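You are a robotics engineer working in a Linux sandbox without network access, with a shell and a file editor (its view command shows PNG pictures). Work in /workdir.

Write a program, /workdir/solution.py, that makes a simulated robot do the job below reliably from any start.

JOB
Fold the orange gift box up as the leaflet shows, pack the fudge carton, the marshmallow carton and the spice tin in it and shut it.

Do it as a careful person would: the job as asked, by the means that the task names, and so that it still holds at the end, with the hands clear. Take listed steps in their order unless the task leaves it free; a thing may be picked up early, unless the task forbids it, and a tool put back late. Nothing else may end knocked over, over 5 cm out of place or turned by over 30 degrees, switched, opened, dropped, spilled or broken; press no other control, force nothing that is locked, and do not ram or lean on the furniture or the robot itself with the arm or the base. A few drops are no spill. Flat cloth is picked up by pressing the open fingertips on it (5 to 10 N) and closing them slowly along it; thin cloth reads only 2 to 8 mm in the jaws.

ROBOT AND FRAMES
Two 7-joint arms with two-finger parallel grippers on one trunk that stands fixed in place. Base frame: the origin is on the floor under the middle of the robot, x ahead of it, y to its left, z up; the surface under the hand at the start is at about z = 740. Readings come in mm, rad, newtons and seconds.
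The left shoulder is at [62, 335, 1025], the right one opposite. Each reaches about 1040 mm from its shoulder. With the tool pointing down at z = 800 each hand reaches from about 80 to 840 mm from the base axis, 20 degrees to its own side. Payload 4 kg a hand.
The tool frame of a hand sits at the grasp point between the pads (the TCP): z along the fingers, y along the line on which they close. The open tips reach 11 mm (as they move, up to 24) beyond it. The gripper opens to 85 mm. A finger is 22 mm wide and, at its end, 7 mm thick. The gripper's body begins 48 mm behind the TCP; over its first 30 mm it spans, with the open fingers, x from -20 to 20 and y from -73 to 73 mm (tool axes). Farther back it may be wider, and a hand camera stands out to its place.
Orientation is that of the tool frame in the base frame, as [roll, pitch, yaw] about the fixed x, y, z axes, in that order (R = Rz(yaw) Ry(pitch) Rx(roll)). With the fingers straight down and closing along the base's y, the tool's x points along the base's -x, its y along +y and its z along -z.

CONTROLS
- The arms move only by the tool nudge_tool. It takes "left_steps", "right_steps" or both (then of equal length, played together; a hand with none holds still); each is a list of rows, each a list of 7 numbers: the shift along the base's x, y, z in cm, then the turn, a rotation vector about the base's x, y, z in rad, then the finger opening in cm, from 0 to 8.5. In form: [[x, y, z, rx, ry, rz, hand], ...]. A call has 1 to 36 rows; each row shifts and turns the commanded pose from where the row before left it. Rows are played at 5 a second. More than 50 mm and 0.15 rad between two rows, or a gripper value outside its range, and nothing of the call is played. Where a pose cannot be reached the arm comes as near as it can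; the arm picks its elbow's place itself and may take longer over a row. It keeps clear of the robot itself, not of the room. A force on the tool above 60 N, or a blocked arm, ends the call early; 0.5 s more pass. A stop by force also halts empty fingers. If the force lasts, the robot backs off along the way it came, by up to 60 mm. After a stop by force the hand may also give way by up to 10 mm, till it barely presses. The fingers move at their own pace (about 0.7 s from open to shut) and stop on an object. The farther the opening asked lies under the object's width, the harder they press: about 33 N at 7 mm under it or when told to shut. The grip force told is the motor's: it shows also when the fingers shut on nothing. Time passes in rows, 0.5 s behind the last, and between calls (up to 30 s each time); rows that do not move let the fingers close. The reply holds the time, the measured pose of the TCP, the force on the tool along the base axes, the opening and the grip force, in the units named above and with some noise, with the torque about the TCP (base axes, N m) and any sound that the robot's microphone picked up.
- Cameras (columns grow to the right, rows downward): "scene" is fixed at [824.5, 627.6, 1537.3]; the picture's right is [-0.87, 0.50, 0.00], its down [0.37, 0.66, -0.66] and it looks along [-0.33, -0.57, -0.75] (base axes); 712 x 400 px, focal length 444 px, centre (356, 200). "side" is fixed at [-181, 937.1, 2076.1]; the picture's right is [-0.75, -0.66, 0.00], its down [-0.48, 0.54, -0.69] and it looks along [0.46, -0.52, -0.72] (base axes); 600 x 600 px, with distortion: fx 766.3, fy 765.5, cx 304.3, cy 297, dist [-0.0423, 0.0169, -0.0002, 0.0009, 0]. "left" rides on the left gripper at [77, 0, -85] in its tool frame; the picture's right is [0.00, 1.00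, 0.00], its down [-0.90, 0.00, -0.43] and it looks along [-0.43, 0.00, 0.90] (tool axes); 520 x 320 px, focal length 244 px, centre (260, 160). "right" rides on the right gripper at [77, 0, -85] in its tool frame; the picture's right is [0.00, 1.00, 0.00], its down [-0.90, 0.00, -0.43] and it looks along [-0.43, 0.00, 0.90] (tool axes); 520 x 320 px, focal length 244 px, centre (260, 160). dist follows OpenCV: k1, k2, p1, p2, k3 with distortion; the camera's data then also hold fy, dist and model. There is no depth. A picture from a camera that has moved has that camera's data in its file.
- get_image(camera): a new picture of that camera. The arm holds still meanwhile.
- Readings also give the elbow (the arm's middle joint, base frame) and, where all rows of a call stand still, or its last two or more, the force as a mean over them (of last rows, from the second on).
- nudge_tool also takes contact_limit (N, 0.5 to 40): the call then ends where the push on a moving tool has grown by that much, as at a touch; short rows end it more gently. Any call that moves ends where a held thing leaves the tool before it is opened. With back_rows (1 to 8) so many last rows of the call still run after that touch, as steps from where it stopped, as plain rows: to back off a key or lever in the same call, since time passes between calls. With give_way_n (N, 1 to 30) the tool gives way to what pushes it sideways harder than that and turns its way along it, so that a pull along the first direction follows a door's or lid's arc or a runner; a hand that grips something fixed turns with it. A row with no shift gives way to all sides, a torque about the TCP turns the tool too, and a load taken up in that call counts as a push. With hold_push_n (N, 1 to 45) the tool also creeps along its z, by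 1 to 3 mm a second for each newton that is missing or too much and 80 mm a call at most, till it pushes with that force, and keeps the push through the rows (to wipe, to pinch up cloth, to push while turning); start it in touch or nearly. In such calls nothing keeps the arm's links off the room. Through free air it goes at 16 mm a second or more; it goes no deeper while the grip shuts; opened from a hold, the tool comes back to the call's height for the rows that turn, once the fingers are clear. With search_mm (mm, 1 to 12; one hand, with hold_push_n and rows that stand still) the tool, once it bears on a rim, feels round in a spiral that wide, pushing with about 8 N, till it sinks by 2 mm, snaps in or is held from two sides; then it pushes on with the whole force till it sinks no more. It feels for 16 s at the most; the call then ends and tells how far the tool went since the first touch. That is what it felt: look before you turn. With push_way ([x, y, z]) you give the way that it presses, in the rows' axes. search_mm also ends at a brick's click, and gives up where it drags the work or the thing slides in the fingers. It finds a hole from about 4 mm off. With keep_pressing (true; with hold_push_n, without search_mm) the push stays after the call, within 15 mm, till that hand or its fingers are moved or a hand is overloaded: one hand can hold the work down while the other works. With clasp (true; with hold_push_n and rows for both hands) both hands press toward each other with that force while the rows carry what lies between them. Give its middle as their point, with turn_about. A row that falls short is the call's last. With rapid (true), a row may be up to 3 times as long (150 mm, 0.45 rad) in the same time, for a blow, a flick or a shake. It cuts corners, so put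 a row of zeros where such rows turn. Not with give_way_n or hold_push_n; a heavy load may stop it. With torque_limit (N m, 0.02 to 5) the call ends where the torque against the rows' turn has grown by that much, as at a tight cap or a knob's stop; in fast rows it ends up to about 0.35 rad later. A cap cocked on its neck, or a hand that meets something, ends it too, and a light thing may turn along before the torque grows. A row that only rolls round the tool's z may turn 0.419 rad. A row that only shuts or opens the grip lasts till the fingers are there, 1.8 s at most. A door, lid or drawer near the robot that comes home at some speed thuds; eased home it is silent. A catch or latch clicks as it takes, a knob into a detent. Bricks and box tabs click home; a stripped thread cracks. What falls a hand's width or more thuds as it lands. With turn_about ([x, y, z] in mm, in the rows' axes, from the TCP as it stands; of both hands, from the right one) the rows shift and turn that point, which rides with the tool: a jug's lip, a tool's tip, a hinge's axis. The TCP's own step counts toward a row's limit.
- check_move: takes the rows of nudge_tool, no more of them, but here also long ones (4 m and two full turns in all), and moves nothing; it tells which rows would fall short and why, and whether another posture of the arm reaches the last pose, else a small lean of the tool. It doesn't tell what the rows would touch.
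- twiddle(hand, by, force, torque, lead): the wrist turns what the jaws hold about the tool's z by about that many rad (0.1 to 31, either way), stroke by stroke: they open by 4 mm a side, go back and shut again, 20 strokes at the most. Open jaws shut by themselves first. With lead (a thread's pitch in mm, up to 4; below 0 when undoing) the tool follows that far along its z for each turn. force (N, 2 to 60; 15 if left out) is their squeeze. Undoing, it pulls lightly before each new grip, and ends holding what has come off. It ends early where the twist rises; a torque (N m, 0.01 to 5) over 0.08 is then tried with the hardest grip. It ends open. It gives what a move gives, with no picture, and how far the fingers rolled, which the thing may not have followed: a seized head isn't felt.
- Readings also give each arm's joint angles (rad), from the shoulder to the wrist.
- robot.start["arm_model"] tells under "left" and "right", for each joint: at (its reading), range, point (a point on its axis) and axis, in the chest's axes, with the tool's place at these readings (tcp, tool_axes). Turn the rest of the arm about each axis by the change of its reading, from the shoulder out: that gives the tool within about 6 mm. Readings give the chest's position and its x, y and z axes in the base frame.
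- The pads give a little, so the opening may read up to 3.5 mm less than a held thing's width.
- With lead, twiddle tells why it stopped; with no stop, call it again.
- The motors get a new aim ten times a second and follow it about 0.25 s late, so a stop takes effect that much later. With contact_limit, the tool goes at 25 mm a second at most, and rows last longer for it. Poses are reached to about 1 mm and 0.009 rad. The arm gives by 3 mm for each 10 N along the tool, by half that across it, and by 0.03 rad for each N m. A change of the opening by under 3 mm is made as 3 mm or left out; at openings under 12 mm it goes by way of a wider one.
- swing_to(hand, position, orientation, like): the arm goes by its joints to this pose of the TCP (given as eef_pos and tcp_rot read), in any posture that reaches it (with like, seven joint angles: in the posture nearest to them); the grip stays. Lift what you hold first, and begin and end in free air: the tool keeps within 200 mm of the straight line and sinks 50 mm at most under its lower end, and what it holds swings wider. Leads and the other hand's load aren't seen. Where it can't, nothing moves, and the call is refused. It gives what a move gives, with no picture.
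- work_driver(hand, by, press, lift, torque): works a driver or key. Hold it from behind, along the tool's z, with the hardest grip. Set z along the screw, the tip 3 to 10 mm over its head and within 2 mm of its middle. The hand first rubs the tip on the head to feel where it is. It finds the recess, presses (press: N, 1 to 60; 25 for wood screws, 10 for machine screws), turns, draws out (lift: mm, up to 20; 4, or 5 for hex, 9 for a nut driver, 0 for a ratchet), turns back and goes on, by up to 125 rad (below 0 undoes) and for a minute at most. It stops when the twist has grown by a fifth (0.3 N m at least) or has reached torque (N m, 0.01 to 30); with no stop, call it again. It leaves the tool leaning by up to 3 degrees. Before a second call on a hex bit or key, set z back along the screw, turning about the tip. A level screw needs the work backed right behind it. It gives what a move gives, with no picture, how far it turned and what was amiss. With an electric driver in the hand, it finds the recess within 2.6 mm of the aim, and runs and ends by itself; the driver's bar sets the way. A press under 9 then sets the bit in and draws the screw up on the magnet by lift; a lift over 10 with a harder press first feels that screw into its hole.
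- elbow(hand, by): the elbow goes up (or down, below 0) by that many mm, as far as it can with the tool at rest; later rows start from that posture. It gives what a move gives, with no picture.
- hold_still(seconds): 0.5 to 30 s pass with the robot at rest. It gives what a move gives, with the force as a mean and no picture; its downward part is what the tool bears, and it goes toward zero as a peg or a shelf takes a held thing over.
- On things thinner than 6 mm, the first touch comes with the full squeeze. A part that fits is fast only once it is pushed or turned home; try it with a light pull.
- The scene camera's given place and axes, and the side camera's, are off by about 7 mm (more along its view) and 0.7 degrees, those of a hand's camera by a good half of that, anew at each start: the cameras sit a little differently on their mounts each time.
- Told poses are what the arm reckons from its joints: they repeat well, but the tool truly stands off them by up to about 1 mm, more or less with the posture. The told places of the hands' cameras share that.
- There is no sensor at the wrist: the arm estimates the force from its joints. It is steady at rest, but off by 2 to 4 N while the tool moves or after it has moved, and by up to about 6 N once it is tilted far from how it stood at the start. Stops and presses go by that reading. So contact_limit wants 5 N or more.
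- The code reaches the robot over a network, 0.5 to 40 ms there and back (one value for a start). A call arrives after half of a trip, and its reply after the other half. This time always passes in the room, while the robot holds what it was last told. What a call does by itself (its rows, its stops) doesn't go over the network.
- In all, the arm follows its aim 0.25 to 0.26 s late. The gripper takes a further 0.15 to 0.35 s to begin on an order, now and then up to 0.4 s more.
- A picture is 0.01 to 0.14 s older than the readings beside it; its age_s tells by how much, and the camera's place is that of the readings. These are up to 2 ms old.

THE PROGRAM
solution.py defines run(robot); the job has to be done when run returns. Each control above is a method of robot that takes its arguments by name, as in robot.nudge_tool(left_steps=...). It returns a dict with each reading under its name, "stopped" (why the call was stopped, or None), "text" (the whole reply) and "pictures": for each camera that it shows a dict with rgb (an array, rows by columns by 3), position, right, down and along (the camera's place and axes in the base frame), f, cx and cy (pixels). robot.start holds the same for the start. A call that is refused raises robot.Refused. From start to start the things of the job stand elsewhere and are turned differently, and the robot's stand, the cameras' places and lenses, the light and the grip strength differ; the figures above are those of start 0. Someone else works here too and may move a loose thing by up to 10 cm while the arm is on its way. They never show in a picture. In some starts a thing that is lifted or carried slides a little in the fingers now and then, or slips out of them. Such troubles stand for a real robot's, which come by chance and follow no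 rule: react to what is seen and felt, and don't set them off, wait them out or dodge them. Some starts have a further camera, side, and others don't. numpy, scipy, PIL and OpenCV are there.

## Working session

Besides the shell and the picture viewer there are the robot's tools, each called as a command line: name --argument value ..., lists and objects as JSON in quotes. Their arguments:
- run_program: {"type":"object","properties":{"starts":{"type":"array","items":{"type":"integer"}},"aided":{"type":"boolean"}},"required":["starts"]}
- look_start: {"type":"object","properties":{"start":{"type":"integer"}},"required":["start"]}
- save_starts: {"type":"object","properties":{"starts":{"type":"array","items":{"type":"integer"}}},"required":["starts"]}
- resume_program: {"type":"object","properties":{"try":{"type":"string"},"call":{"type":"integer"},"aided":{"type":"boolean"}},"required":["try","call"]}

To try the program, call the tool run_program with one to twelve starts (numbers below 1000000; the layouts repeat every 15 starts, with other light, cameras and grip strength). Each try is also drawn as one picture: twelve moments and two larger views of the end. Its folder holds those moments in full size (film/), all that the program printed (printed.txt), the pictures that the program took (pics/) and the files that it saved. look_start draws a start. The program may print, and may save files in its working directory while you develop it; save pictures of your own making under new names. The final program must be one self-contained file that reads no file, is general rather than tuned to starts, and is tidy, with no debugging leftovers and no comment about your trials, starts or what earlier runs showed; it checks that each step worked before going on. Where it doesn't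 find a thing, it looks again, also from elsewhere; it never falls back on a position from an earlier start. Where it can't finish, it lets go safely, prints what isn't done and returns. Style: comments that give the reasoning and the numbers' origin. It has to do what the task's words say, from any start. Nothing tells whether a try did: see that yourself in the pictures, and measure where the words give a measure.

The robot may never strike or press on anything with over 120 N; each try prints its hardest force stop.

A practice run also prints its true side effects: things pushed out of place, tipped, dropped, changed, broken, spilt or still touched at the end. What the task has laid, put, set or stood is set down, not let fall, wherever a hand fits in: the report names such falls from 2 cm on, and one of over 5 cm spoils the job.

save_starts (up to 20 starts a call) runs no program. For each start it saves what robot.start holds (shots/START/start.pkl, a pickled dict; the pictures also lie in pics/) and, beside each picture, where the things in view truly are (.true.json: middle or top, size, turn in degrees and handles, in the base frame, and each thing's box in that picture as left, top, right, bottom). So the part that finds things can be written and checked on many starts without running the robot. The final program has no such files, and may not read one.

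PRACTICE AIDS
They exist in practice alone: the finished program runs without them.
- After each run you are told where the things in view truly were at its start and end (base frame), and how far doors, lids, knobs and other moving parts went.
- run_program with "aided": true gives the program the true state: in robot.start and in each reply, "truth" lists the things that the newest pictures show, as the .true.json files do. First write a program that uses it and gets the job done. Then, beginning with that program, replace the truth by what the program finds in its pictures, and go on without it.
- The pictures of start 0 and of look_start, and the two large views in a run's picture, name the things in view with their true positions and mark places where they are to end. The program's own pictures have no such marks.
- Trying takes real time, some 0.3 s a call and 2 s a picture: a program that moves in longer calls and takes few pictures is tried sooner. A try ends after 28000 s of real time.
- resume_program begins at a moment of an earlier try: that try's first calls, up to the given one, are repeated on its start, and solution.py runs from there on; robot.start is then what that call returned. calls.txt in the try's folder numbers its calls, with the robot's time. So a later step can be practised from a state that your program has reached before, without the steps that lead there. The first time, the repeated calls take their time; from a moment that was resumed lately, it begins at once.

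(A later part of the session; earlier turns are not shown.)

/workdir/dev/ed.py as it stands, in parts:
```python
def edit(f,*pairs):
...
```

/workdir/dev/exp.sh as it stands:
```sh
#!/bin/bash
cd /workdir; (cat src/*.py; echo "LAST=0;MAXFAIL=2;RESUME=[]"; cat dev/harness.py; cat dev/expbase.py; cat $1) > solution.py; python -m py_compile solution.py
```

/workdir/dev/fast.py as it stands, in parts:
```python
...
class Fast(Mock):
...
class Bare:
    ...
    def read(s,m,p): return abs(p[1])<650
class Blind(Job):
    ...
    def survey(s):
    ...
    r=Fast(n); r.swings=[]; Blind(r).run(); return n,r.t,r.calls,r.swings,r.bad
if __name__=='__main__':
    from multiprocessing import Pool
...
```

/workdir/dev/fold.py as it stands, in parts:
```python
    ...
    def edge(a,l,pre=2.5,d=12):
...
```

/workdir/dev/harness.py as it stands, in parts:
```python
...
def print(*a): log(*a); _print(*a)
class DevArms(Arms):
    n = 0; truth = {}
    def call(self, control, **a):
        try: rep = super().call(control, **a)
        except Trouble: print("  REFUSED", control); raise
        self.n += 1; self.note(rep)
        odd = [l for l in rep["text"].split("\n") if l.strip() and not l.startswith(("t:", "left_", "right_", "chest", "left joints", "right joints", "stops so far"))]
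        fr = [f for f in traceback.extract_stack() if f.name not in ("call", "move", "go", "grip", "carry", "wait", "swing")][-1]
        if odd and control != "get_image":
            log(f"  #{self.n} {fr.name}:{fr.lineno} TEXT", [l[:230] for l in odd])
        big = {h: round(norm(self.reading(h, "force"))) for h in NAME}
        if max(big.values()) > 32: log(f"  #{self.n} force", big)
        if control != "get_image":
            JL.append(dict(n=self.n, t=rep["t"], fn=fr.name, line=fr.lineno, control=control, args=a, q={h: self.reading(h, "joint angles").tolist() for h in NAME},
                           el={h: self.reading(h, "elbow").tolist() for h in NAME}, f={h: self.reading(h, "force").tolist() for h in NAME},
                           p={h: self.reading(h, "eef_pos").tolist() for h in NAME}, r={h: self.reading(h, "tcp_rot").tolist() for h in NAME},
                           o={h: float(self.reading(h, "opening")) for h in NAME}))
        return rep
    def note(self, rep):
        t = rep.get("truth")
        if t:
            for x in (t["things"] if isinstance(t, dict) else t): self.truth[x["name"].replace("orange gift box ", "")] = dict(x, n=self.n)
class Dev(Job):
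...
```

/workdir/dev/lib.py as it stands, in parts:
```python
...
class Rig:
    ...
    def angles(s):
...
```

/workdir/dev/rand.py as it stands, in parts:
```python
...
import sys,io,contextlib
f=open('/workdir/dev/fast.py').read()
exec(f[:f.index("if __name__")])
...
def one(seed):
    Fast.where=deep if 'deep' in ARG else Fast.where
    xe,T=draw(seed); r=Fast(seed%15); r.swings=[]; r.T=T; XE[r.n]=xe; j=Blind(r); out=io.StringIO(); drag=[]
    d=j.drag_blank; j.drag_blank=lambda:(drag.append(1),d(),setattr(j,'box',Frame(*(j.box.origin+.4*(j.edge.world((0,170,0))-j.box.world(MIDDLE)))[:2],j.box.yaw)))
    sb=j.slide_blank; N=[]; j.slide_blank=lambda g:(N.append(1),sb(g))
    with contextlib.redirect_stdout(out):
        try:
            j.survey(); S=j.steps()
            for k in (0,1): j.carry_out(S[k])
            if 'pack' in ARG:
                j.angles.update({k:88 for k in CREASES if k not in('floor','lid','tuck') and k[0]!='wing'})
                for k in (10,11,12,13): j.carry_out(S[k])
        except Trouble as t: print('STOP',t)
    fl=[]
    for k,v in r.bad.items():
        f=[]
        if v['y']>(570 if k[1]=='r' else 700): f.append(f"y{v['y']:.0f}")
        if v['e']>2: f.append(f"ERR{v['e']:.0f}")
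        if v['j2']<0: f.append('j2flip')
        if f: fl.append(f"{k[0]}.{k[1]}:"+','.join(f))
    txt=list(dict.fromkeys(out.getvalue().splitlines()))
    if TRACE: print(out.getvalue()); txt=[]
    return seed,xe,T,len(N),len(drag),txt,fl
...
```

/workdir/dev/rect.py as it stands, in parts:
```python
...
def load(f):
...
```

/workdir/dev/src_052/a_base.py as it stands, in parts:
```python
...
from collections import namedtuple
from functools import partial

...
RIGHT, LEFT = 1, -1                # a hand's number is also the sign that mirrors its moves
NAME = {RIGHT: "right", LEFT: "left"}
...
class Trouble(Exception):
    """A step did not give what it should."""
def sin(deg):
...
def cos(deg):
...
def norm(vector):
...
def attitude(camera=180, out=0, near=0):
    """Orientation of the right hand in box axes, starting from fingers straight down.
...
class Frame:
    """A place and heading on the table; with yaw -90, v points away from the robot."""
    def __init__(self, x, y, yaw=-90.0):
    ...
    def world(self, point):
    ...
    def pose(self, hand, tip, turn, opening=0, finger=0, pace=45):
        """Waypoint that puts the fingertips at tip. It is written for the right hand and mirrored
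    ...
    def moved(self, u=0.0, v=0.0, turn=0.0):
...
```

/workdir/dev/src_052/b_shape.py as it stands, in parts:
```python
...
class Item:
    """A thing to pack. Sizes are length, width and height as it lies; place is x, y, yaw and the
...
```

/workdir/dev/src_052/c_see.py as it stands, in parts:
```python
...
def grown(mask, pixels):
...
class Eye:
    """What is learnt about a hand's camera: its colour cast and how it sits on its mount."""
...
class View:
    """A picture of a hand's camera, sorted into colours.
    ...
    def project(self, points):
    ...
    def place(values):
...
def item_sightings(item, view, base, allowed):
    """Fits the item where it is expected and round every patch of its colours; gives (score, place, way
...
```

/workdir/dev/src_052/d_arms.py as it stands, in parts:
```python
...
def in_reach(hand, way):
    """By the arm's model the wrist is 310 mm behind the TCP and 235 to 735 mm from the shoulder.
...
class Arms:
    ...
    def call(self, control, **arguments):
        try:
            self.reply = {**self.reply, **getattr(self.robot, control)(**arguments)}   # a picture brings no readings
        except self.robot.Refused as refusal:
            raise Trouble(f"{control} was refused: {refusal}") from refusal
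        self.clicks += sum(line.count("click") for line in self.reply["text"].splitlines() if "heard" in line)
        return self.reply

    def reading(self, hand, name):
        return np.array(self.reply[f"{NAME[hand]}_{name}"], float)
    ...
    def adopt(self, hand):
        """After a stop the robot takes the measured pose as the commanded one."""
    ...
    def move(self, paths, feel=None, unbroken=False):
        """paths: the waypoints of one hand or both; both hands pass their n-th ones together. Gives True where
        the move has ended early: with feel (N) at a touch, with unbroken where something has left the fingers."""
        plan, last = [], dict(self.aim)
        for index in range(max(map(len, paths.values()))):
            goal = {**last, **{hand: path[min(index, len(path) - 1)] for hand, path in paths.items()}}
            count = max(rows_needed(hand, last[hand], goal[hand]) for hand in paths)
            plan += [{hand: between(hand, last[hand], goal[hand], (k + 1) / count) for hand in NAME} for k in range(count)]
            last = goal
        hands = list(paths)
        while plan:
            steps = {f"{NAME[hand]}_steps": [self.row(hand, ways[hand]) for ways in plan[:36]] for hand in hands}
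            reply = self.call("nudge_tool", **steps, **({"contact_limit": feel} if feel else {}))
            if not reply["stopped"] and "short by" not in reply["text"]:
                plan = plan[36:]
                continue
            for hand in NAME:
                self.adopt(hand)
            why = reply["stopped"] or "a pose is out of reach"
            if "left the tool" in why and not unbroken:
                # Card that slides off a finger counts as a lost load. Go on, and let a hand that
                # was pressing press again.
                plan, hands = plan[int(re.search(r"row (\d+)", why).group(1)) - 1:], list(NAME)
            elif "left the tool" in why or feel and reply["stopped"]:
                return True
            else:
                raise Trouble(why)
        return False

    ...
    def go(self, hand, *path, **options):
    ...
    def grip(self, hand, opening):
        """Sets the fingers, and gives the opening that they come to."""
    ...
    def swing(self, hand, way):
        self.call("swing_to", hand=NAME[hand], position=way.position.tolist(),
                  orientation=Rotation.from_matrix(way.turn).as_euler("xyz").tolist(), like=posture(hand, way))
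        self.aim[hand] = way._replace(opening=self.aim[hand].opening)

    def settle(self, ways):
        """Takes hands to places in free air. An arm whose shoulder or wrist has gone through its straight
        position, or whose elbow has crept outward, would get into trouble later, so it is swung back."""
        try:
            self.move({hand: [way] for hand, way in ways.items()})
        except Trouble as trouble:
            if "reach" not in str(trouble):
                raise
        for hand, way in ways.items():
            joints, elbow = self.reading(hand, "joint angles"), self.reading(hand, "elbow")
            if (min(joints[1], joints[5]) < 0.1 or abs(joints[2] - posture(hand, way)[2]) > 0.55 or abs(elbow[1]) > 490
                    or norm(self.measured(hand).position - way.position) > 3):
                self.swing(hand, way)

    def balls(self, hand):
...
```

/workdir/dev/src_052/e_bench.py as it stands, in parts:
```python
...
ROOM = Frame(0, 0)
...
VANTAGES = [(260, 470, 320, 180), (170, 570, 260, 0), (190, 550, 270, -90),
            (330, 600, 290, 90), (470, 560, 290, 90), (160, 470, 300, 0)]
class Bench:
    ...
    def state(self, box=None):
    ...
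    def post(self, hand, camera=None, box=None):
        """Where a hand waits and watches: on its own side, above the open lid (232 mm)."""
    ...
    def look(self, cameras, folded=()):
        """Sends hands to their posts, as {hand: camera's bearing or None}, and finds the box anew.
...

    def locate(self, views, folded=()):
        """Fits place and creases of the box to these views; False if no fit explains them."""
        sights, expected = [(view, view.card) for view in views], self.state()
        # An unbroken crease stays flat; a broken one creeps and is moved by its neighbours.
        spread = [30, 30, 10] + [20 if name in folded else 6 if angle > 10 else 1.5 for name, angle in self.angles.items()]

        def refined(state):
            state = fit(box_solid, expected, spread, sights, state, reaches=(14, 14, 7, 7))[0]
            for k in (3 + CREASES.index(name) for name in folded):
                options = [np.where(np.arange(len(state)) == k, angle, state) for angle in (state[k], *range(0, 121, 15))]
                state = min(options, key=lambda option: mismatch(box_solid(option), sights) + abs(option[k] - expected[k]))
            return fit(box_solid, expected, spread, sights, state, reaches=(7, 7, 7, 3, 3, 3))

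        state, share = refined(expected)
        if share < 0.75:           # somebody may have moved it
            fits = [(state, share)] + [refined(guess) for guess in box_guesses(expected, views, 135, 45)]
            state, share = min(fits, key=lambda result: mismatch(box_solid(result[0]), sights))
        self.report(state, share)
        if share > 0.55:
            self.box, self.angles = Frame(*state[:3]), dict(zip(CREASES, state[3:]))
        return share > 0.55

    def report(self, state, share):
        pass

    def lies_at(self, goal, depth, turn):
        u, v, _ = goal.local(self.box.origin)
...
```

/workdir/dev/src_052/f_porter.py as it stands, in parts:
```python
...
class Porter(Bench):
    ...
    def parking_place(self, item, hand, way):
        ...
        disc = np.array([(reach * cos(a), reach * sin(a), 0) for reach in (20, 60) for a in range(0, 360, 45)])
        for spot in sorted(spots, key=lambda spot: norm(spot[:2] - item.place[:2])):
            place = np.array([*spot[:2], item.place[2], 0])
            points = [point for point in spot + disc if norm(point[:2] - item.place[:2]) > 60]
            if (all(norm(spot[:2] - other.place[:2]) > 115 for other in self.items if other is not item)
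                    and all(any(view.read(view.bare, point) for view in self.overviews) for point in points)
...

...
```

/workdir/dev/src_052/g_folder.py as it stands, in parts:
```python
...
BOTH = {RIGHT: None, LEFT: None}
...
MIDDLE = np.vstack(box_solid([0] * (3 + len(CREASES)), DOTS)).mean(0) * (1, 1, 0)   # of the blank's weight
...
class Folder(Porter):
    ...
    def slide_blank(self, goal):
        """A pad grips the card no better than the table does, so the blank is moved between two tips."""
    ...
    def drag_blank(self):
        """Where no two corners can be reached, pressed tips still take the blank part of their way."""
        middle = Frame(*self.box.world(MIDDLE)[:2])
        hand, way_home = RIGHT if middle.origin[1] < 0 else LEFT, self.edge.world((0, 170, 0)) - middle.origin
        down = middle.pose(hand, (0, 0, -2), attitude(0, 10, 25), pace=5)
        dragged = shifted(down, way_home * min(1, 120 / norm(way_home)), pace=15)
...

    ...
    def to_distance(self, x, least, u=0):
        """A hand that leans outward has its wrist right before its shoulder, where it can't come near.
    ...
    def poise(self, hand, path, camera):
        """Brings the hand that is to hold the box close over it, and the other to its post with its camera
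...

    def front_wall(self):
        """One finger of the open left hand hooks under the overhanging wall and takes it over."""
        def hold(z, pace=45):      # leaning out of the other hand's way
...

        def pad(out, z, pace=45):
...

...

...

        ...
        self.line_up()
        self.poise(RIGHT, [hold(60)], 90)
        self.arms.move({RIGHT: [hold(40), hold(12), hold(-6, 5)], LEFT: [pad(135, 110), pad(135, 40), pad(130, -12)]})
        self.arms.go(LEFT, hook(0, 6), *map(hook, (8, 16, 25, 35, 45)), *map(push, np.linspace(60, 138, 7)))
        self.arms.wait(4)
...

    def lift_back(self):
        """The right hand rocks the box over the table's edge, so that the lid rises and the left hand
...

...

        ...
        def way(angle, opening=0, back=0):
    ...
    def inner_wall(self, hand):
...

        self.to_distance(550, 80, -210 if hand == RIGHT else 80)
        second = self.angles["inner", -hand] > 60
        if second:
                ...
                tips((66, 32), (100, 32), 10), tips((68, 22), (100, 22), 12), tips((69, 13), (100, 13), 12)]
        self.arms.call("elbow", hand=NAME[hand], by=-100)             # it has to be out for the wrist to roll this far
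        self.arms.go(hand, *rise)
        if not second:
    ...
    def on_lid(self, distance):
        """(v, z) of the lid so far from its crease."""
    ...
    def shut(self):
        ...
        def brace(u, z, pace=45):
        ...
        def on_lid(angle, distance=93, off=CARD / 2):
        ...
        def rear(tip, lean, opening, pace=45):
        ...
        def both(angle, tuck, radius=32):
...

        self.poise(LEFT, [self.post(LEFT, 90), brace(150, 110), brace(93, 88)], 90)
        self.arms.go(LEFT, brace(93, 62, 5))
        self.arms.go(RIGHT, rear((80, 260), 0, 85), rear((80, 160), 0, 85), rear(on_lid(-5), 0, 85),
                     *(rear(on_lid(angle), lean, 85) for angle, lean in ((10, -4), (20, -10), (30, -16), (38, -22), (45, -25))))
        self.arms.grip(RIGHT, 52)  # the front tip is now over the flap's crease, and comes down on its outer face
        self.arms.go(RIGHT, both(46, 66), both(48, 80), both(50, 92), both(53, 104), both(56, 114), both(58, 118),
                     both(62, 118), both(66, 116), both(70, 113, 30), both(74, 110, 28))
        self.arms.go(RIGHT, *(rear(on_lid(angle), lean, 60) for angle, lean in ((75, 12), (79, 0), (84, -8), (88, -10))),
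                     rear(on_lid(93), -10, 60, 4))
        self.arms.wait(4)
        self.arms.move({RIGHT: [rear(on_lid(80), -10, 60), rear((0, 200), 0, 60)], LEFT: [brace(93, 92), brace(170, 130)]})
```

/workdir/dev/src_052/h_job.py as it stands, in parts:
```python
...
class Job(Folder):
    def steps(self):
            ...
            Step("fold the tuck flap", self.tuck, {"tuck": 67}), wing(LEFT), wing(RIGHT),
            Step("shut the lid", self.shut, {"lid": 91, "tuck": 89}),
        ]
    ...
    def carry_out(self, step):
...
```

```bash
cd /workdir; for s in 60 65 66 69 71; do echo $s; python - <<E
import json,numpy as np
np.set_printoptions(precision=1,suppress=True,linewidth=200)
J=json.load(open('runs/052_start$s/joints.json')); t=0
for d in J:
    if d['fn']=='front_wall': print(' ',d['n'],d['control'][:5],len(d['args'].get('left_steps',[])),'dt %.1f'%(d['t']-t),np.array(d['q']['-1']),np.array(d['el']['-1']).round())
    t=d['t']
E
done; python - <<'E'
# calls that took much longer than their rows
import json,glob,numpy as np,collections
A=collections.defaultdict(list)
for f in sorted(glob.glob('/workdir/runs/052_*/joints.json')):
    J=json.load(open(f))
    for a,d in zip(J,J[1:]):
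        if d['control']=='nudge_tool' and 'contact_limit' not in d['args'] and d['n']==a['n']+1:
            n=len(d['args'].get('left_steps') or d['args'].get('right_steps')); x=d['t']-a['t']-.2*n-.5
            if x>2.2: A[d['fn'],d['line']].append(f"{f[-14:-12]}:{x:.1f}")
for k,v in A.items(): print(k,' '.join(v))
E
```

```text
60
  48 nudge 13 dt 6.0 [ 1.3  0.8  0.1  2.4  2.   0.5 -1.6] [ 133.   48. 1329.]
  49 nudge 16 dt 3.7 [ 1.2  0.6  0.3  2.2  1.8  0.3 -1.2] [ 161.   98. 1361.]
  50 hold_ 0 dt 4.5 [ 1.2  0.6  0.3  2.2  1.8  0.3 -1.2] [ 161.   98. 1361.]
  51 nudge 12 dt 5.2 [-0.9  0.5 -1.2  1.9 -0.2  0.9  1.5] [ 173.  496. 1395.]
65
  69 nudge 13 dt 8.4 [ 1.   0.8 -0.2  2.3  1.9  0.7 -1.4] [ 235.   93. 1325.]
  70 nudge 16 dt 3.8 [ 0.8  0.7 -0.1  2.1  1.7  0.5 -0.9] [ 245.  150. 1357.]
  71 hold_ 0 dt 4.5 [ 0.8  0.7 -0.1  2.1  1.7  0.5 -0.9] [ 246.  149. 1356.]
  72 nudge 12 dt 4.9 [-0.9  0.8 -1.4  1.7  0.2  1.   1.1] [ 240.  562. 1326.]
66
  60 nudge 13 dt 4.4 [ 1.5  1.   0.9  2.1  0.9 -0.2 -0.3] [ 109.  -19. 1255.]
  61 nudge 16 dt 3.7 [ 0.9  0.8  0.4  1.9  1.1  0.1 -0.2] [ 239.   96. 1326.]
  62 hold_ 0 dt 4.6 [ 0.9  0.8  0.4  1.9  1.1  0.1 -0.2] [ 238.   94. 1324.]
  63 nudge 12 dt 3.9 [-0.6  0.8 -0.9  1.4  0.   1.1  1.4] [ 301.  487. 1332.]
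69
  49 nudge 13 dt 5.7 [ 1.5  0.8  0.3  2.3  1.9  0.4 -1.6] [  94.   35. 1323.]
  50 nudge 16 dt 3.8 [ 1.3  0.7  0.5  2.2  1.8  0.2 -1.2] [ 125.   68. 1348.]
  51 hold_ 0 dt 4.5 [ 1.3  0.7  0.5  2.2  1.8  0.2 -1.2] [ 125.   68. 1348.]
  52 nudge 12 dt 5.8 [-0.9  0.5 -1.1  1.9 -0.2  1.   1.6] [ 174.  473. 1404.]
71
  48 nudge 13 dt 6.1 [ 1.5  0.8  0.   2.4  1.7  0.6 -1.6] [  98.   40. 1328.]
  49 nudge 16 dt 3.8 [ 1.2  0.6  0.1  2.3  1.6  0.5 -1.1] [ 150.  101. 1366.]
  50 hold_ 0 dt 4.5 [ 1.2  0.6  0.1  2.3  1.6  0.5 -1.1] [ 150.  101. 1366.]
  51 nudge 13 dt 5.4 [-0.8  0.4 -0.9  1.9 -0.4  1.   1.7] [ 161.  438. 1419.]
('front_wall', 1114) 60:2.3 69:2.9 71:2.3 73:2.8 74:2.3
('inner_wall', 1251) 60:5.3 62:5.4 65:6.3 66:2.2 71:4.9 73:5.1 74:4.9
('settle', 585) 71:2.3 74:2.2
```

```bash
cd /workdir; cat > dev/opt.py <<'E'
import sys,os,re
f=open('/workdir/dev/fast.py').read()
exec(f[:f.index("if __name__")])
G=open('/workdir/src/g_folder.py').read()
fw=G[G.index("    def front_wall(self)"):G.index("    def lift_back(self)")]
def variant(name,rep,xe,u=0):
    sh=fw
    for a,b in rep: assert a in sh; sh=sh.replace(a,b)
    d={}; exec("class X:\n"+sh,globals(),d)
    r=Fast(0); r.swings=[]; j=Blind(r); j.survey(); j.edge=Frame(xe,0); j.box=Frame(xe+90,-u); j.line_up=lambda:None
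    j.look({RIGHT:0,LEFT:0 if int(xe/20)%2 else 110}); r.bad={}
    d['X'].front_wall(j); v=r.bad['front_wall','l']
    return f"{v['j6']:.1f}"+(f"E{v['e']:.0f}" if v['e']>1 else "")+(f"j{v['j']}:{v['m']:.2f}" if v['m']<.15 else "")+(f"z{v['z']:.0f}" if v['z']<1000 else "")
M="        self.arms.move({RIGHT: [hold(40)"
for name,rep,u in (('now',[],0),('u50',[],50),('elbow100',[(M,"        self.arms.call('elbow',hand='left',by=-100)\n"+M)],0),('elbow200',[(M,"        self.arms.call('elbow',hand='left',by=-200)\n"+M)],0),
   ('settle',[(M,"        self.arms.swing(LEFT,pad(135,160))\n"+M)],0)):
    print(name,[variant(name,rep,xe,u) for xe in range(275,510,20)])
E
python dev/opt.py
```

```text
now ['0.3j4:0.15', '0.3', '0.3', '0.3', '0.3', '0.1', '-1.5', '-0.3', '-0.2', '-0.2', '-0.2', '-0.2']
u50 ['0.4', '0.4', '0.4', '0.3', '0.2', '0.1', '-0.0', '-0.0', '-0.0', '-0.0', '0.0', '0.0']
elbow100 ['0.4E3', '0.4', '0.4', '0.4', '0.3', '0.4', '0.4', '0.4', '0.4', '0.4', '0.5', '0.5']
elbow200 ['0.4', '0.5', '0.5', '0.5', '0.5', '0.6', '0.6', '0.7', '0.7', '0.8', '0.9', '1.0']
settle ['0.0', '0.2E1', '-0.3', '0.4', '0.4', '0.4', '0.4', '0.4', '0.4', '0.4', '0.4', '0.4']
```

```bash
cd /workdir; python - <<'E'
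import sys; sys.path.insert(0,'dev')
from ed import edit
edit('src/g_folder.py',
("""        self.poise(RIGHT, [hold(60)], 90)
""","""        self.poise(RIGHT, [hold(60)], 90)
        self.arms.lower_elbow(LEFT, 150)                              # else the forearm comes in line with the fingers
"""),
("""        self.arms.call("elbow", hand=NAME[hand], by=-100)             # it has to be out for the wrist to roll this far
""","""        self.arms.lower_elbow(hand, 100)                              # it has to be out for the wrist to roll this far
"""),
("""        hand, way_home = RIGHT if middle.origin[1] < 0 else LEFT, self.edge.world((0, 170, 0)) - middle.origin
""","""        hand = RIGHT if middle.origin[1] < 0 else LEFT
        way_home = self.edge.world((0, max(110, 520 - self.edge.origin[0]), 0)) - middle.origin
"""),
("""        self.to_distance(550, 80, -210 if hand == RIGHT else 80)
""","""        # The box goes to the other side, as this elbow will stick out; farther on the right, where a wall stands.
        self.to_distance(550, 80, -210 if hand == RIGHT else 80)
"""),
("""        self.poise(LEFT, [self.post(LEFT, 90), brace(150, 110), brace(93, 88)], 90)
        self.arms.go(LEFT, brace(93, 62, 5))
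        self.arms.go(RIGHT, rear((80, 260), 0, 85), rear((80, 160), 0, 85), rear(on_lid(-5), 0, 85),
                     *(rear(on_lid(angle), lean, 85) for angle, lean in ((10, -4), (20, -10), (30, -16), (38, -22), (45, -25))))
        self.arms.grip(RIGHT, 52)  # the front tip is now over the flap's crease, and comes down on its outer face
        self.arms.go(RIGHT, both(46, 66), both(48, 80), both(50, 92), both(53, 104), both(56, 114), both(58, 118),
                     both(62, 118), both(66, 116), both(70, 113, 30), both(74, 110, 28))
""","""        self.poise(LEFT, [self.post(LEFT, 90), brace(150, 110), brace(93, 88)], 90)
        self.arms.go(LEFT, brace(93, 62, 5))
        if self.angles["lid"] > 72:                                   # the flap is in already
            self.arms.go(RIGHT, rear((0, 200), 0, 60))
        else:
            self.arms.go(RIGHT, rear((80, 260), 0, 85), rear((80, 160), 0, 85), rear(on_lid(-5), 0, 85),
                         *(rear(on_lid(angle), lean, 85) for angle, lean in ((10, -4), (20, -10), (30, -16), (38, -22), (45, -25))))
            self.arms.grip(RIGHT, 52)   # the front tip is now over the flap's crease, and comes down on its outer face
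            self.arms.go(RIGHT, both(46, 66), both(48, 80), both(50, 92), both(53, 104), both(56, 114), both(58, 118),
                         both(62, 118), both(66, 116), both(70, 113, 30), both(74, 110, 28))
"""))
edit('src/d_arms.py',
("""        self.aim[hand] = way._replace(opening=self.aim[hand].opening)

    def settle""","""        self.aim[hand] = way._replace(opening=self.aim[hand].opening)
        self.check_stop()

    def lower_elbow(self, hand, by):
        self.call("elbow", hand=NAME[hand], by=-by)
        self.check_stop()

    def check_stop(self):
        if self.reply["stopped"]:
            for hand in NAME:
                self.adopt(hand)
            raise Trouble(self.reply["stopped"])

    def settle"""),
("""                self.swing(hand, way)
""","""                with suppress(Trouble):            # it can look from where it is, too
                    self.swing(hand, way)
"""))
edit('src/a_base.py',("from functools import partial","from contextlib import suppress\nfrom functools import partial"))
edit('src/e_bench.py',("        self.report(state, share)\n",""),("""    def report(self, state, share):
        pass

""",""))
edit('src/h_job.py',('{"lid": 91, "tuck": 89})','{"lid": 91, "tuck": 89}, slack=5)'))
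edit('src/f_porter.py',
("""        for spot in sorted(spots, key=lambda spot: norm(spot[:2] - item.place[:2])):
            place""","""        # 115 mm between two things leave room for open fingers whichever way they are turned.
        for apart, spot in itertools.product((115, 95), sorted(spots, key=lambda spot: norm(spot[:2] - item.place[:2]))):
            place"""),
("other.place[:2]) > 115 for","other.place[:2]) > apart for"))
edit('dev/harness.py',
("""    def report(self, state, share):""","""    def locate(self, views, folded=()):
        ok = super().locate(views, folded); self.report(self.state(), SHARE[0] if ok else -1); return ok
    def report(self, state, share):"""),
("class DevArms(Arms):","""_fit = fit; SHARE = [0]
def fit(*a, **k):
    r = _fit(*a, **k); SHARE[0] = r[1]; return r
class DevArms(Arms):"""))
edit('dev/rand.py',("(j.edge.world((0,170,0))-","(j.edge.world((0,max(110,520-xe),0))-"))
E
grep -h -A1 "elbow" runs/052_start60/calls.txt | head -6 | cut -c1-300; python - <<'E'
import json
J=json.load(open('/workdir/runs/052_start60/joints.json')); print([ (d['n'],d['control']) for d in J if d['control'] in('elbow',)])
E
for s in 110 133 134 39 90 63; do python dev/rand.py $s $((s+1)) pack | cut -c1-400; done
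```

```text
202 427.7 s elbow
203 432.4 s nudge_tool
--
239 512.0 s elbow
240 516.1 s nudge_tool
[(202, 'elbow'), (239, 'elbow')]
110 xe484 [('o', 722, -49, 4), ('f', 645, 425, -155), ('m', 780, 301, 50), ('s', 713, -266, 72)] strokes 4 drag 2 [] []
strokes [0 0 0 0 1]
133 xe494 [('o', 680, -26, 4), ('f', 871, 328, 38), ('m', 840, 221, -141), ('s', 796, -199, 86)] strokes 3 drag 1 [] []
strokes [0 0 0 1]
134 xe493 [('o', 701, 36, 1), ('f', 675, 399, 90), ('m', 791, 442, -147), ('s', 791, -454, -171)] strokes 3 drag 1 [] []
strokes [0 0 0 1]
strokes [0 1]
strokes [0 0 1]
strokes [0 1]
```

```bash
cd /workdir; python - <<'E'
import sys; sys.path.insert(0,'dev')
from ed import edit
edit('src/d_arms.py',
("""        self.aim[hand] = way._replace(opening=self.aim[hand].opening)
        self.check_stop()

    def lower_elbow(self, hand, by):
        self.call("elbow", hand=NAME[hand], by=-by)
        self.check_stop()

    def check_stop(self):
        if self.reply["stopped"]:
            for hand in NAME:
                self.adopt(hand)
            raise Trouble(self.reply["stopped"])
""","""        if self.cut_short():
            raise Trouble(self.cut_short())
        self.aim[hand] = way._replace(opening=self.aim[hand].opening)

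    def lower_elbow(self, hand, by):
        self.call("elbow", hand=NAME[hand], by=-by)
"""),
("""        return self.reply

    def reading""","""        if self.cut_short():
            for hand in NAME:
                self.adopt(hand)
        return self.reply

    def cut_short(self):
        \"\"\"Why the last call ended early, or None.\"\"\"
        return self.reply["stopped"] or ("a pose is out of reach" if "short by" in self.reply["text"] else None)

    def reading"""),
("""            if not reply["stopped"] and "short by" not in reply["text"]:
                plan = plan[36:]
                continue
            for hand in NAME:
                self.adopt(hand)
            why = reply["stopped"] or "a pose is out of reach"
            if "left the tool" in why and not unbroken:""","""            why = self.cut_short()
            if not why:
                plan = plan[36:]
            elif "left the tool" in why and not unbroken:"""))
E
cat dev/exp.sh dev/expbase.py; cat dev/x5.py; grep STEP runs/052_start60/log.txt | tail -9
```

```text
#!/bin/bash
cd /workdir; (cat src/*.py; echo "LAST=0;MAXFAIL=2;RESUME=[]"; cat dev/harness.py; cat dev/expbase.py; cat $1) > solution.py; python -m py_compile solution.py

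def angles_now(j, cams=("scene",), tag=""):
    for c in cams: j.arms.call("get_image", camera=c)
    T = j.arms.truth; b = T.get("orange gift box")
    o = " ".join(f"{short(n)}{T[tname(n)]['now']:.0f}" for n in CREASES if tname(n) in T and T[tname(n)]["n"] > j.arms.n - len(cams) and abs(T[tname(n)].get("now", 0)) > 5)
    print(tag, b and (b["centre"], b["yaw"]), o, *[f"{NAME[h][0]} z{j.arms.reading(h, 'eef_pos')[2]:.1f} f{j.arms.reading(h, 'force').round()} o{j.arms.reading(h, 'opening'):.0f}" for h in NAME], "clicks", j.arms.clicks)
class X(Dev):
    def to_distance(self,*a): pass
    def poise(self,*a): pass
def run(robot):
    j=X(robot); j.restore(S); j.box=Frame(*BOX)
    j.arms.aim={h:j.arms.measured(h)._replace(opening=0 if h==LEFT else 85) for h in NAME}
    go=j.arms.go
    def go2(hand,*path,**k):
        if len(path)==10:
            angles_now(j,("scene","right"),"drawn")
            for a,b in PARTS: go(hand,*path[a:b]); angles_now(j,("scene","right"),f"roll {b}")
        else:
            r=go(hand,*path,**k)
            if len(path)==7: angles_now(j,("scene","right"),"risen")
            return r
    j.arms.go=go2
    try: j.inner_wall(LEFT); j.look(BOTH,{("outer", LEFT): 90, ("top", LEFT): 91, ("inner", LEFT): 87})
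    except Trouble as t: print(t)
    _print("\n".join(l for l in LOG if "#" in l)); json.dump(JL, open("joints.json", "w"))
STEP 10 slide the box to the middle #258 t=554.30 real=790
STEP 11 pack the fudge carton #273 t=577.90 real=822
STEP 12 pack the marshmallow carton #292 t=616.70 real=874
STEP 13 pack the spice tin #312 t=658.20 real=935
STEP 14 fold the tuck flap #331 t=700.40 real=1006
STEP 15 fold the lid's left flap #349 t=741.30 real=1070
STEP 16 fold the lid's right flap #362 t=768.20 real=1113
STEP 17 shut the lid #375 t=796.10 real=1155
STEP 18 END #388 t=823.90 real=1206
```

```bash
cd /workdir; cat > dev/x6.py <<'E'
def run(robot):
    j=Dev(robot); j.survey(); j.carry_out(j.steps()[0])
    # push the blank far out and turn it, so that no two corners can be reached afterwards
    if j.edge.origin[0]>450:
        j.slide_blank(j.box.moved(0,0,35)); j.look(BOTH)
    for k in range(2):
        a=j.box.world(MIDDLE); j.drag_blank(); j.look(BOTH); print("drag",a,j.box.world(MIDDLE),j.box.yaw,j.edge.origin[0])
    _print("\n".join(l for l in LOG if "look" in l or "force {" in l))
E
dev/exp.sh dev/x6.py
```

```text
(no output)
```

run_program --starts '[68,64]' --aided true

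```text
start 68: the program crashed; ended at 126 s after 80 calls; force stops 0; side effects: none; picture: runs/053_start68/film.png
truly, at the start (base frame, mm): orange gift box middle [605.0, -31.0, 741.0], turned -73.0 degrees; fudge carton middle [649.0, 268.0, 755.0], turned 103.0 degrees; orange gift box inside top [609.0, -30.0, 743.0], turned -73.0 degrees; marshmallow carton middle [875.0, 201.0, 756.0], turned -179.0 degrees; spice tin middle [768.0, -248.0, 756.0], turned 25.0 degrees; orange gift box right front ear middle [555.0, -174.0, 741.0], turned to -0.0 degrees (shut 90.0, open 0.0); orange gift box front wall middle [519.0, -57.0, 741.0], turned to 0.0 degrees (shut 90.0, open 0.0); orange gift box right outer wall middle [642.0, -153.0, 741.0], turned to 0.0 degrees (shut 90.0, open 0.0); orange gift box right wall top middle [651.0, -184.0, 741.0], turned to 0.0 degrees (shut 90.0, open 0.0); orange gift box right inner wall middle [660.0, -215.0, 741.0], turned to 0.0 degrees (shut 90.0, open 0.0); orange gift box left inner wall middle [551.0, 153.0, 741.0], turned to 0.0 degrees (shut 90.0, open 0.0); orange gift box right back ear middle [726.0, -123.0, 741.0], turned to 0.0 degrees (shut 90.0, open 0.0); orange gift box left wall top middle [560.0, 122.0, 741.0], turned to 0.0 degrees (shut 90.0, open 0.0); orange gift box left front ear middle [485.0, 61.0, 741.0], turned to -0.0 degrees (shut 90.0, open 0.0); orange gift box back wall middle [692.0, -5.0, 741.0], turned to -0.0 degrees (shut 90.0, open 0.0); orange gift box left outer wall middle [569.0, 91.0, 741.0], turned to 0.0 degrees (shut 90.0, open 0.0)
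truly, at the end (base frame, mm): orange gift box middle [605.0, -31.0, 741.0], turned -73.0 degrees; fudge carton middle [649.0, 268.0, 755.0], turned 103.0 degrees; orange gift box inside top [609.0, -30.0, 743.0], turned -73.0 degrees; marshmallow carton middle [875.0, 201.0, 756.0], turned -179.0 degrees; spice tin middle [768.0, -248.0, 756.0], turned 25.0 degrees; orange gift box right front ear middle [555.0, -174.0, 741.0], turned to -0.0 degrees (shut 90.0, open 0.0); orange gift box left inner wall middle [551.0, 153.0, 741.0], turned to 0.0 degrees (shut 90.0, open 0.0); orange gift box left wall top middle [560.0, 122.0, 741.0], turned to 0.0 degrees (shut 90.0, open 0.0); orange gift box left outer wall middle [569.0, 91.0, 741.0], turned to 0.0 degrees (shut 90.0, open 0.0); orange gift box right outer wall middle [642.0, -153.0, 741.0], turned to 0.0 degrees (shut 90.0, open 0.0); orange gift box right wall top middle [651.0, -184.0, 741.0], turned to 0.0 degrees (shut 90.0, open 0.0); orange gift box right inner wall middle [660.0, -215.0, 741.0], turned to 0.0 degrees (shut 90.0, open 0.0); orange gift box left back ear middle [656.0, 111.0, 741.0], turned to 0.0 degrees (shut 90.0, open 0.0); orange gift box front wall middle [519.0, -57.0, 741.0], turned to 0.0 degrees (shut 90.0, open 0.0); orange gift box left front ear middle [485.0, 61.0, 741.0], turned to -0.0 degrees (shut 90.0, open 0.0); orange gift box right back ear middle [726.0, -123.0, 741.0], turned to 0.0 degrees (shut 90.0, open 0.0)
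truly, parts that move: orange gift box right front ear turns from 90 (shut) to 0 (open) degrees: -0 at the start, -0 to -0 on the way, -0 at the end; orange gift box front wall turns from 90 (shut) to 0 (open) degrees: 0 at the start, 0 to 0 on the way, 0 at the end; orange gift box right outer wall turns from 90 (shut) to 0 (open) degrees: 0 at the start, 0 to 0 on the way, 0 at the end; orange gift box right wall top turns from 90 (shut) to 0 (open) degrees: 0 at the start, 0 to 0 on the way, 0 at the end; orange gift box right inner wall turns from 90 (shut) to 0 (open) degrees: 0 at the start, 0 to 0 on the way, 0 at the end; orange gift box left inner wall turns from 90 (shut) to 0 (open) degrees: 0 at the start, 0 to 0 on the way, 0 at the end; orange gift box right back ear turns from 90 (shut) to 0 (open) degrees: 0 at the start, 0 to 0 on the way, 0 at the end; orange gift box left wall top turns from 90 (shut) to 0 (open) degrees: 0 at the start, 0 to 0 on the way, 0 at the end
move the things to be packed aside: the marshmallow carton was not found
move the things to be packed aside: not done yet
move the things to be packed aside: the marshmallow carton was not found
move the things to be packed aside: not done yet
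move the things to be packed aside: the marshmallow carton was not found
Traceback (most recent call last):
  File "solution.py", line 1441, in carry_out
    step.action()
    ~~~~~~~~~~~^^
  File "solution.py", line 882, in clear_table
    self.search(item)
    ~~~~~~~~~~~^^^^^^
  File "solution.py", line 746, in search
    raise Trouble(f"the {item.name} was not found")
<run_path>.Trouble: the marshmallow carton was not found

During handling of the above exception, another exception occurred:

Traceback (most recent call last):
  File "solution.py", line 1571, in run
    j=Dev(robot); j.survey(); j.carry_out(j.steps()[0])
                              ~~~~~~~~~~~^^^^^^^^^^^^^^
  File "solution.py", line 1557, in carry_out
    super().carry_out(step)
    ~~~~~~~~~~~~~~~~~^^^^^^
  File "solution.py", line 1445, in carry_out
    self.let_go()
    ~~~~~~~~~~~^^
  File "solution.py", line 1560, in let_go
    if self.fails > MAXFAIL: raise Trouble("dev: enough")
                             ^^^^^^^^^^^^^^^^^^^^^^^^^^^^
<run_path>.Trouble: dev: enough

start 64: the program ran to its end; ended at 93 s after 42 calls; force stops 0; side effects: none; picture: runs/053_start64/film.png
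truly, at the start (base frame, mm): orange gift box middle [591.0, -22.0, 741.0], turned -95.0 degrees; fudge carton middle [772.0, 188.0, 755.0], turned 84.0 degrees; orange gift box inside top [595.0, -22.0, 743.0], turned -95.0 degrees; marshmallow carton middle [680.0, 263.0, 756.0], turned -137.0 degrees; spice tin middle [566.0, -516.0, 756.0], turned 52.0 degrees; orange gift box left front ear middle [512.0, 107.0, 741.0], turned to -0.0 degrees (shut 90.0, open 0.0); orange gift box left inner wall middle [607.0, 169.0, 741.0], turned to 0.0 degrees (shut 90.0, open 0.0); orange gift box left wall top middle [604.0, 138.0, 741.0], turned to 0.0 degrees (shut 90.0, open 0.0); orange gift box left outer wall middle [602.0, 105.0, 741.0], turned to 0.0 degrees (shut 90.0, open 0.0); orange gift box right inner wall middle [576.0, -213.0, 741.0], turned to 0.0 degrees (shut 90.0, open 0.0); orange gift box right front ear middle [492.0, -136.0, 741.0], turned to -0.0 degrees (shut 90.0, open 0.0); orange gift box right wall top middle [578.0, -181.0, 741.0], turned to 0.0 degrees (shut 90.0, open 0.0); orange gift box left back ear middle [690.0, 93.0, 741.0], turned to 0.0 degrees (shut 90.0, open 0.0); orange gift box front wall middle [501.0, -14.0, 741.0], turned to 0.0 degrees (shut 90.0, open 0.0); orange gift box right outer wall middle [581.0, -149.0, 741.0], turned to 0.0 degrees (shut 90.0, open 0.0); orange gift box right back ear middle [670.0, -151.0, 741.0], turned to 0.0 degrees (shut 90.0, open 0.0)
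truly, at the end (base frame, mm): orange gift box middle [507.0, 4.0, 742.0], turned -95.0 degrees; fudge carton middle [740.0, 399.0, 755.0], turned 84.0 degrees; orange gift box inside top [511.0, 4.0, 743.0], turned -95.0 degrees; marshmallow carton middle [618.0, 402.0, 756.0], turned -137.0 degrees; orange gift box left inner wall middle [525.0, 195.0, 742.0], turned to -0.0 degrees (shut 90.0, open 0.0); orange gift box left wall top middle [522.0, 164.0, 742.0], turned to -0.0 degrees (shut 90.0, open 0.0); orange gift box right inner wall middle [490.0, -187.0, 742.0], turned to -0.0 degrees (shut 90.0, open 0.0); orange gift box right wall top middle [493.0, -155.0, 742.0], turned to -0.0 degrees (shut 90.0, open 0.0); orange gift box left outer wall middle [519.0, 131.0, 742.0], turned to 0.0 degrees (shut 90.0, open 0.0); orange gift box right outer wall middle [496.0, -123.0, 742.0], turned to 0.0 degrees (shut 90.0, open 0.0); orange gift box right back ear middle [585.0, -125.0, 742.0], turned to 0.0 degrees (shut 90.0, open 0.0); orange gift box left back ear middle [607.0, 118.0, 742.0], turned to 0.0 degrees (shut 90.0, open 0.0); orange gift box left front ear middle [430.0, 134.0, 742.0], turned to 0.0 degrees (shut 90.0, open 0.0); orange gift box right front ear middle [408.0, -109.0, 742.0], turned to 0.0 degrees (shut 90.0, open 0.0); orange gift box right lid wing middle [678.0, -120.0, 742.0], turned to 0.1 degrees (shut 90.0, open 0.0); orange gift box left lid wing middle [697.0, 96.0, 742.0], turned to 0.0 degrees (shut 90.0, open 0.0)
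truly, parts that move: orange gift box left front ear turns from 90 (shut) to 0 (open) degrees: -0 at the start, -0 to -0 on the way, 0 at the end; orange gift box left inner wall turns from 90 (shut) to 0 (open) degrees: 0 at the start, 0 to 0 on the way, -0 at the end; orange gift box left wall top turns from 90 (shut) to 0 (open) degrees: 0 at the start, 0 to 0 on the way, -0 at the end; orange gift box left outer wall turns from 90 (shut) to 0 (open) degrees: 0 at the start, 0 to 0 on the way, 0 at the end; orange gift box right inner wall turns from 90 (shut) to 0 (open) degrees: 0 at the start, 0 to 0 on the way, -0 at the end; orange gift box right front ear turns from 90 (shut) to 0 (open) degrees: -0 at the start, -0 to -0 on the way, 0 at the end; orange gift box right wall top turns from 90 (shut) to 0 (open) degrees: 0 at the start, 0 to 0 on the way, -0 at the end; orange gift box left back ear turns from 90 (shut) to 0 (open) degrees: 0 at the start, 0 to 0 on the way, 0 at the end
drag [651.7 -26.6 740. ] [584.1  -5.  740. ] -94.95384237728685 439.0
drag [584.1  -5.  740. ] [567.6  -0.9 740. ] -94.99131321300825 439.0
  #34 look q0.99 at [591.7 -21.8 -94.6] err[0.7 0.2 0.4]
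  #38 look q0.93 at [524.1   0.2 -95. ] err[0.1 0.2 0. ]
  #42 look q0.99 at [507.6   4.3 -95. ] err[0.6 0.3 0. ]
```

```bash
cd /workdir; cat dev/off.py; cat > dev/t20.py <<'E'
import sys,glob,json
exec(''.join(open(f).read() for f in sorted(glob.glob('/workdir/src/*.py'))))
np.set_printoptions(precision=2,suppress=True,linewidth=200)
run,P=sys.argv[1],np.array([*map(float,sys.argv[2:4]),756]); k=int(sys.argv[4])
eyes={'left':Eye(),'right':Eye()}; item=Bench.__init__.__code__ and [Item("fudge carton", ["warm", "black"], (70, 42, 30)), Item("marshmallow carton", ["green"], (60, 42, 32)),Item("spice tin", ["purple"], (49, 49, 32), is_round=True)][k]
tiles=[]
for f in sorted(glob.glob(f'runs/{run}/pics/*_left.png')+glob.glob(f'runs/{run}/pics/*_right.png'))[2:16]:
    d=json.load(open(f[:-3]+'json')); im=cv2.imread(f); d['rgb']=im[...,::-1]
    v=View(d,eyes[f.split('_')[-1][:-4]]); p=v.project(P)
    if 0<p[0]<520 and 0<p[1]<320:
        S=item_sightings(item,v,lambda p:0,lambda p:True)
        print(f[-14:],p,'mm/px %.2f'%(norm(P-v.told_place)/v.f),[(round(float(s[0]),2),s[1][:3].round()) for s in S], v.rgb[int(p[1]),int(p[0])])
        x,y=int(p[0]),int(p[1]); c=cv2.copyMakeBorder(im,60,60,60,60,0)[y:y+120,x:x+120]; tiles.append(cv2.resize(c,None,fx=2.5,fy=2.5))
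cv2.imwrite('tmp_a.png',np.hstack(tiles[:5]))
E
python dev/t20.py 053_start68 875 201 1
```

```text
import glob,json,pickle,time,sys
exec(''.join(open(f).read() for f in sorted(glob.glob('/workdir/src/[abc]_*.py'))))
np.set_printoptions(precision=2,suppress=True,linewidth=200)
def loadpic(f):
    c=json.load(open(f[:-4]+'.json')); c['rgb']=cv2.imread(f)[...,::-1].copy(); return c
def own(pic,o=0):
    A=np.column_stack([pic[k] for k in ('right','down','along')]); C=np.array([[0,1,0],[-.9026,0,-.4305],[-.4305,0,.9026]]).T
    R=A@C.T; p=np.array(pic['position'])-R@[77,0,-85]
    return [(p+R@[0,s*(o/2+4),tip_length(o)-d],15) for s in (1,-1) for d in (6,18,30,42)]
def overlay(v,pieces,sc=2):
    im=cv2.resize((v.rgb*200).clip(0,255).astype(np.uint8)[...,::-1],None,fx=sc,fy=sc,interpolation=cv2.INTER_CUBIC)
    k=cv2.resize(v.card[1].astype(np.uint8),None,fx=sc,fy=sc,interpolation=cv2.INTER_NEAREST)==0
    im[k]=(im[k]*.6+[60,0,0]).astype(np.uint8)
    for p in pieces: cv2.polylines(im,[cv2.convexHull(((v.project(p)*sc-.5)*16).astype(np.int32))],True,(255,255,0),1,cv2.LINE_AA,4)
    return im
/005_right.png [454.82 268.75] mm/px 3.21 [] [0.76 1.01 0.81]
s/006_left.png [235.51 268.33] mm/px 2.61 [] [0.16 0.15 0.14]
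/012_right.png [111.18 281.63] mm/px 2.77 [] [0.39 0.61 0.44]
s/013_left.png [484.06  93.98] mm/px 2.01 [(0.64, array([887., 202.,   0.]))] [0.37 0.66 0.41]
s/019_left.png [50.61  1.19] mm/px 1.95 [(0.46, array([870., 198.,  -1.]))] [1.3  1.42 1.38]
/028_right.png [454.29 269.65] mm/px 3.21 [] [0.69 0.95 0.73]
s/029_left.png [236.47 268.78] mm/px 2.61 [] [0.16 0.15 0.15]
```

View /workdir/tmp_a.png

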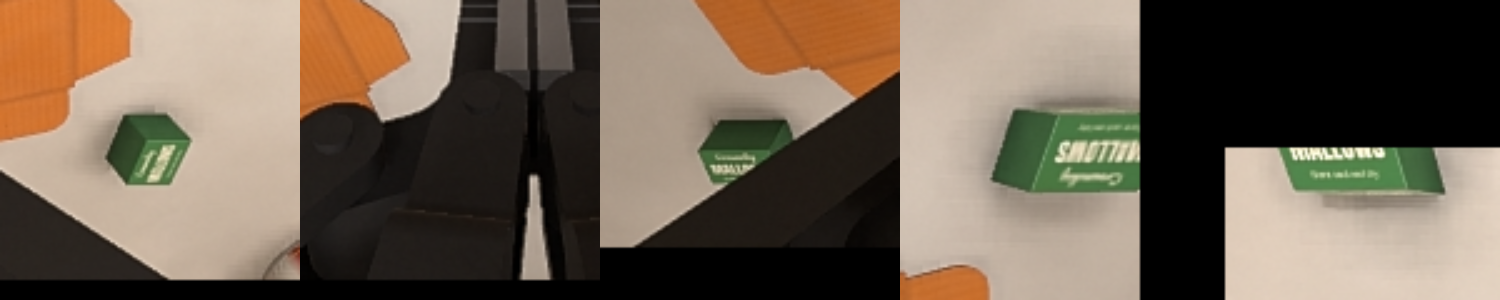

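```bash
cd /workdir; cat > dev/t21.py <<'E'
import sys,glob,json
exec(''.join(open(f).read() for f in sorted(glob.glob('/workdir/src/*.py'))))
im=cv2.imread('runs/053_start68/pics/006_left.png'); fing=grown((im.max(2)<60)&(np.arange(320)[:,None]>150),3); fing[185:,235:285]=1
xs,ys=np.arange(300,981,30),np.arange(0,631,30)
G=np.array([[(x,y,740) for y in ys] for x in xs],float)
ring=np.array([(42*cos(a),42*sin(a),z) for a in range(0,360,45) for z in (0,32)])
def cover(v):
    y,x,h,c=v[:4]; out=np.zeros(G.shape[:2],bool)
    for hand in NAME:
        w=ROOM.pose(hand,(y,x,h),attitude(c,0,*v[4:]))
        if not in_reach(hand,w): return None
        A=w.turn@np.array([[0,1,0],[-.9026,0,-.4305],[-.4305,0,.9026]]).T; p=w.position+w.turn@[77,0,-85]
        s=(G[:,:,None]+ring-p)@A; px=np.array([260,160])+244*s[...,:2]/s[...,2:]
        ok=(px[...,0]>2)&(px[...,0]<517)&(px[...,1]>2)&(px[...,1]<317)&(s[...,2]>0); q=(px*ok[...,None]).astype(int)
        out|=(ok&~fing[q[...,1],q[...,0]]).all(-1)&(np.linalg.norm(G+25*Z-p,axis=2)/244<2.1)
    return out
def show(L):
    C=sum(cover(v).astype(int) for v in L)
    for x,r in zip(xs,C): print(x,''.join('.123456789'[min(9,k)] for k in r))
if __name__=='__main__':
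    if len(sys.argv)>1: show(eval(sys.argv[1])); sys.exit()
    show(VANTAGES[:3]); print(); show(VANTAGES)
    cand={v:cover(v) for v in itertools.product((150,230,310,390,470),(450,520,590,640,670),(260,290),(0,90,180,-90))}; cand={k:v for k,v in cand.items() if v is not None}
    need=(G[...,0]<930)&(G[...,1]<570); have=np.zeros(G.shape[:2],int)+sum(cover(v).astype(int) for v in VANTAGES[:3]); L=[]
    for k in range(7):
        b=max(cand,key=lambda v:((cand[v]&need)*.15**have).sum()); L.append(b); have=have+cand[b]; print(b,(need&(have==0)).sum(),(need&(have==1)).sum())
E
python dev/t21.py | awk '{a[NR]=$0} END{for(i=1;i<=23;i++) print a[i] "   " a[i+24]; for(i=48;i<=NR;i++) print a[i]}'
```

```text
300 1111111111............   300 222111111322232111111.
330 1211111111..1.........   330 2322111123223332111111
360 22211111121111........   360 3332211124333432211111
390 33332222232222211111..   390 4444333335444554332211
420 33333222232222221111..   420 4444433335444555333211
450 3333332223222222211...   450 4444443335444555533111
480 2223332233222222221...   480 33344433454445555431..
510 2222333333222222221...   510 3333444445444555432...
540 222233333322222221....   540 3333444445444544321...
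570 222223333212222221....   570 2222233333233433321...
600 12223332221122221.....   600 1222333223223433211...
630 1123332222112222......   630 11233322232234431111..
660 1111221111...11.......   660 1111221112111331111111
690 1111111111............   690 1111111112111222211111
720 1111111111............   720 1111111112111222222211
750 1111111111............   750 1111111112111222222111
780 1111111111............   780 1111111112111222222111
810 .111111111............   810 .111111112111222221111
840 ..1111111.............   840 ..1111111111122221111.
870 ...1.11...............   870 ...1.11..1111122111...
900 ......................   900 .........111111.......
930 ......................   930 ...........11.........
960 ......................   960 ......................
(470, 590, 260, -90) 34 190
(230, 640, 260, -90) 13 147
(230, 670, 260, 180) 8 65
(470, 640, 260, -90) 3 41
(470, 520, 260, -90) 1 27
(150, 640, 260, -90) 0 17
(230, 520, 260, -90) 0 10
```

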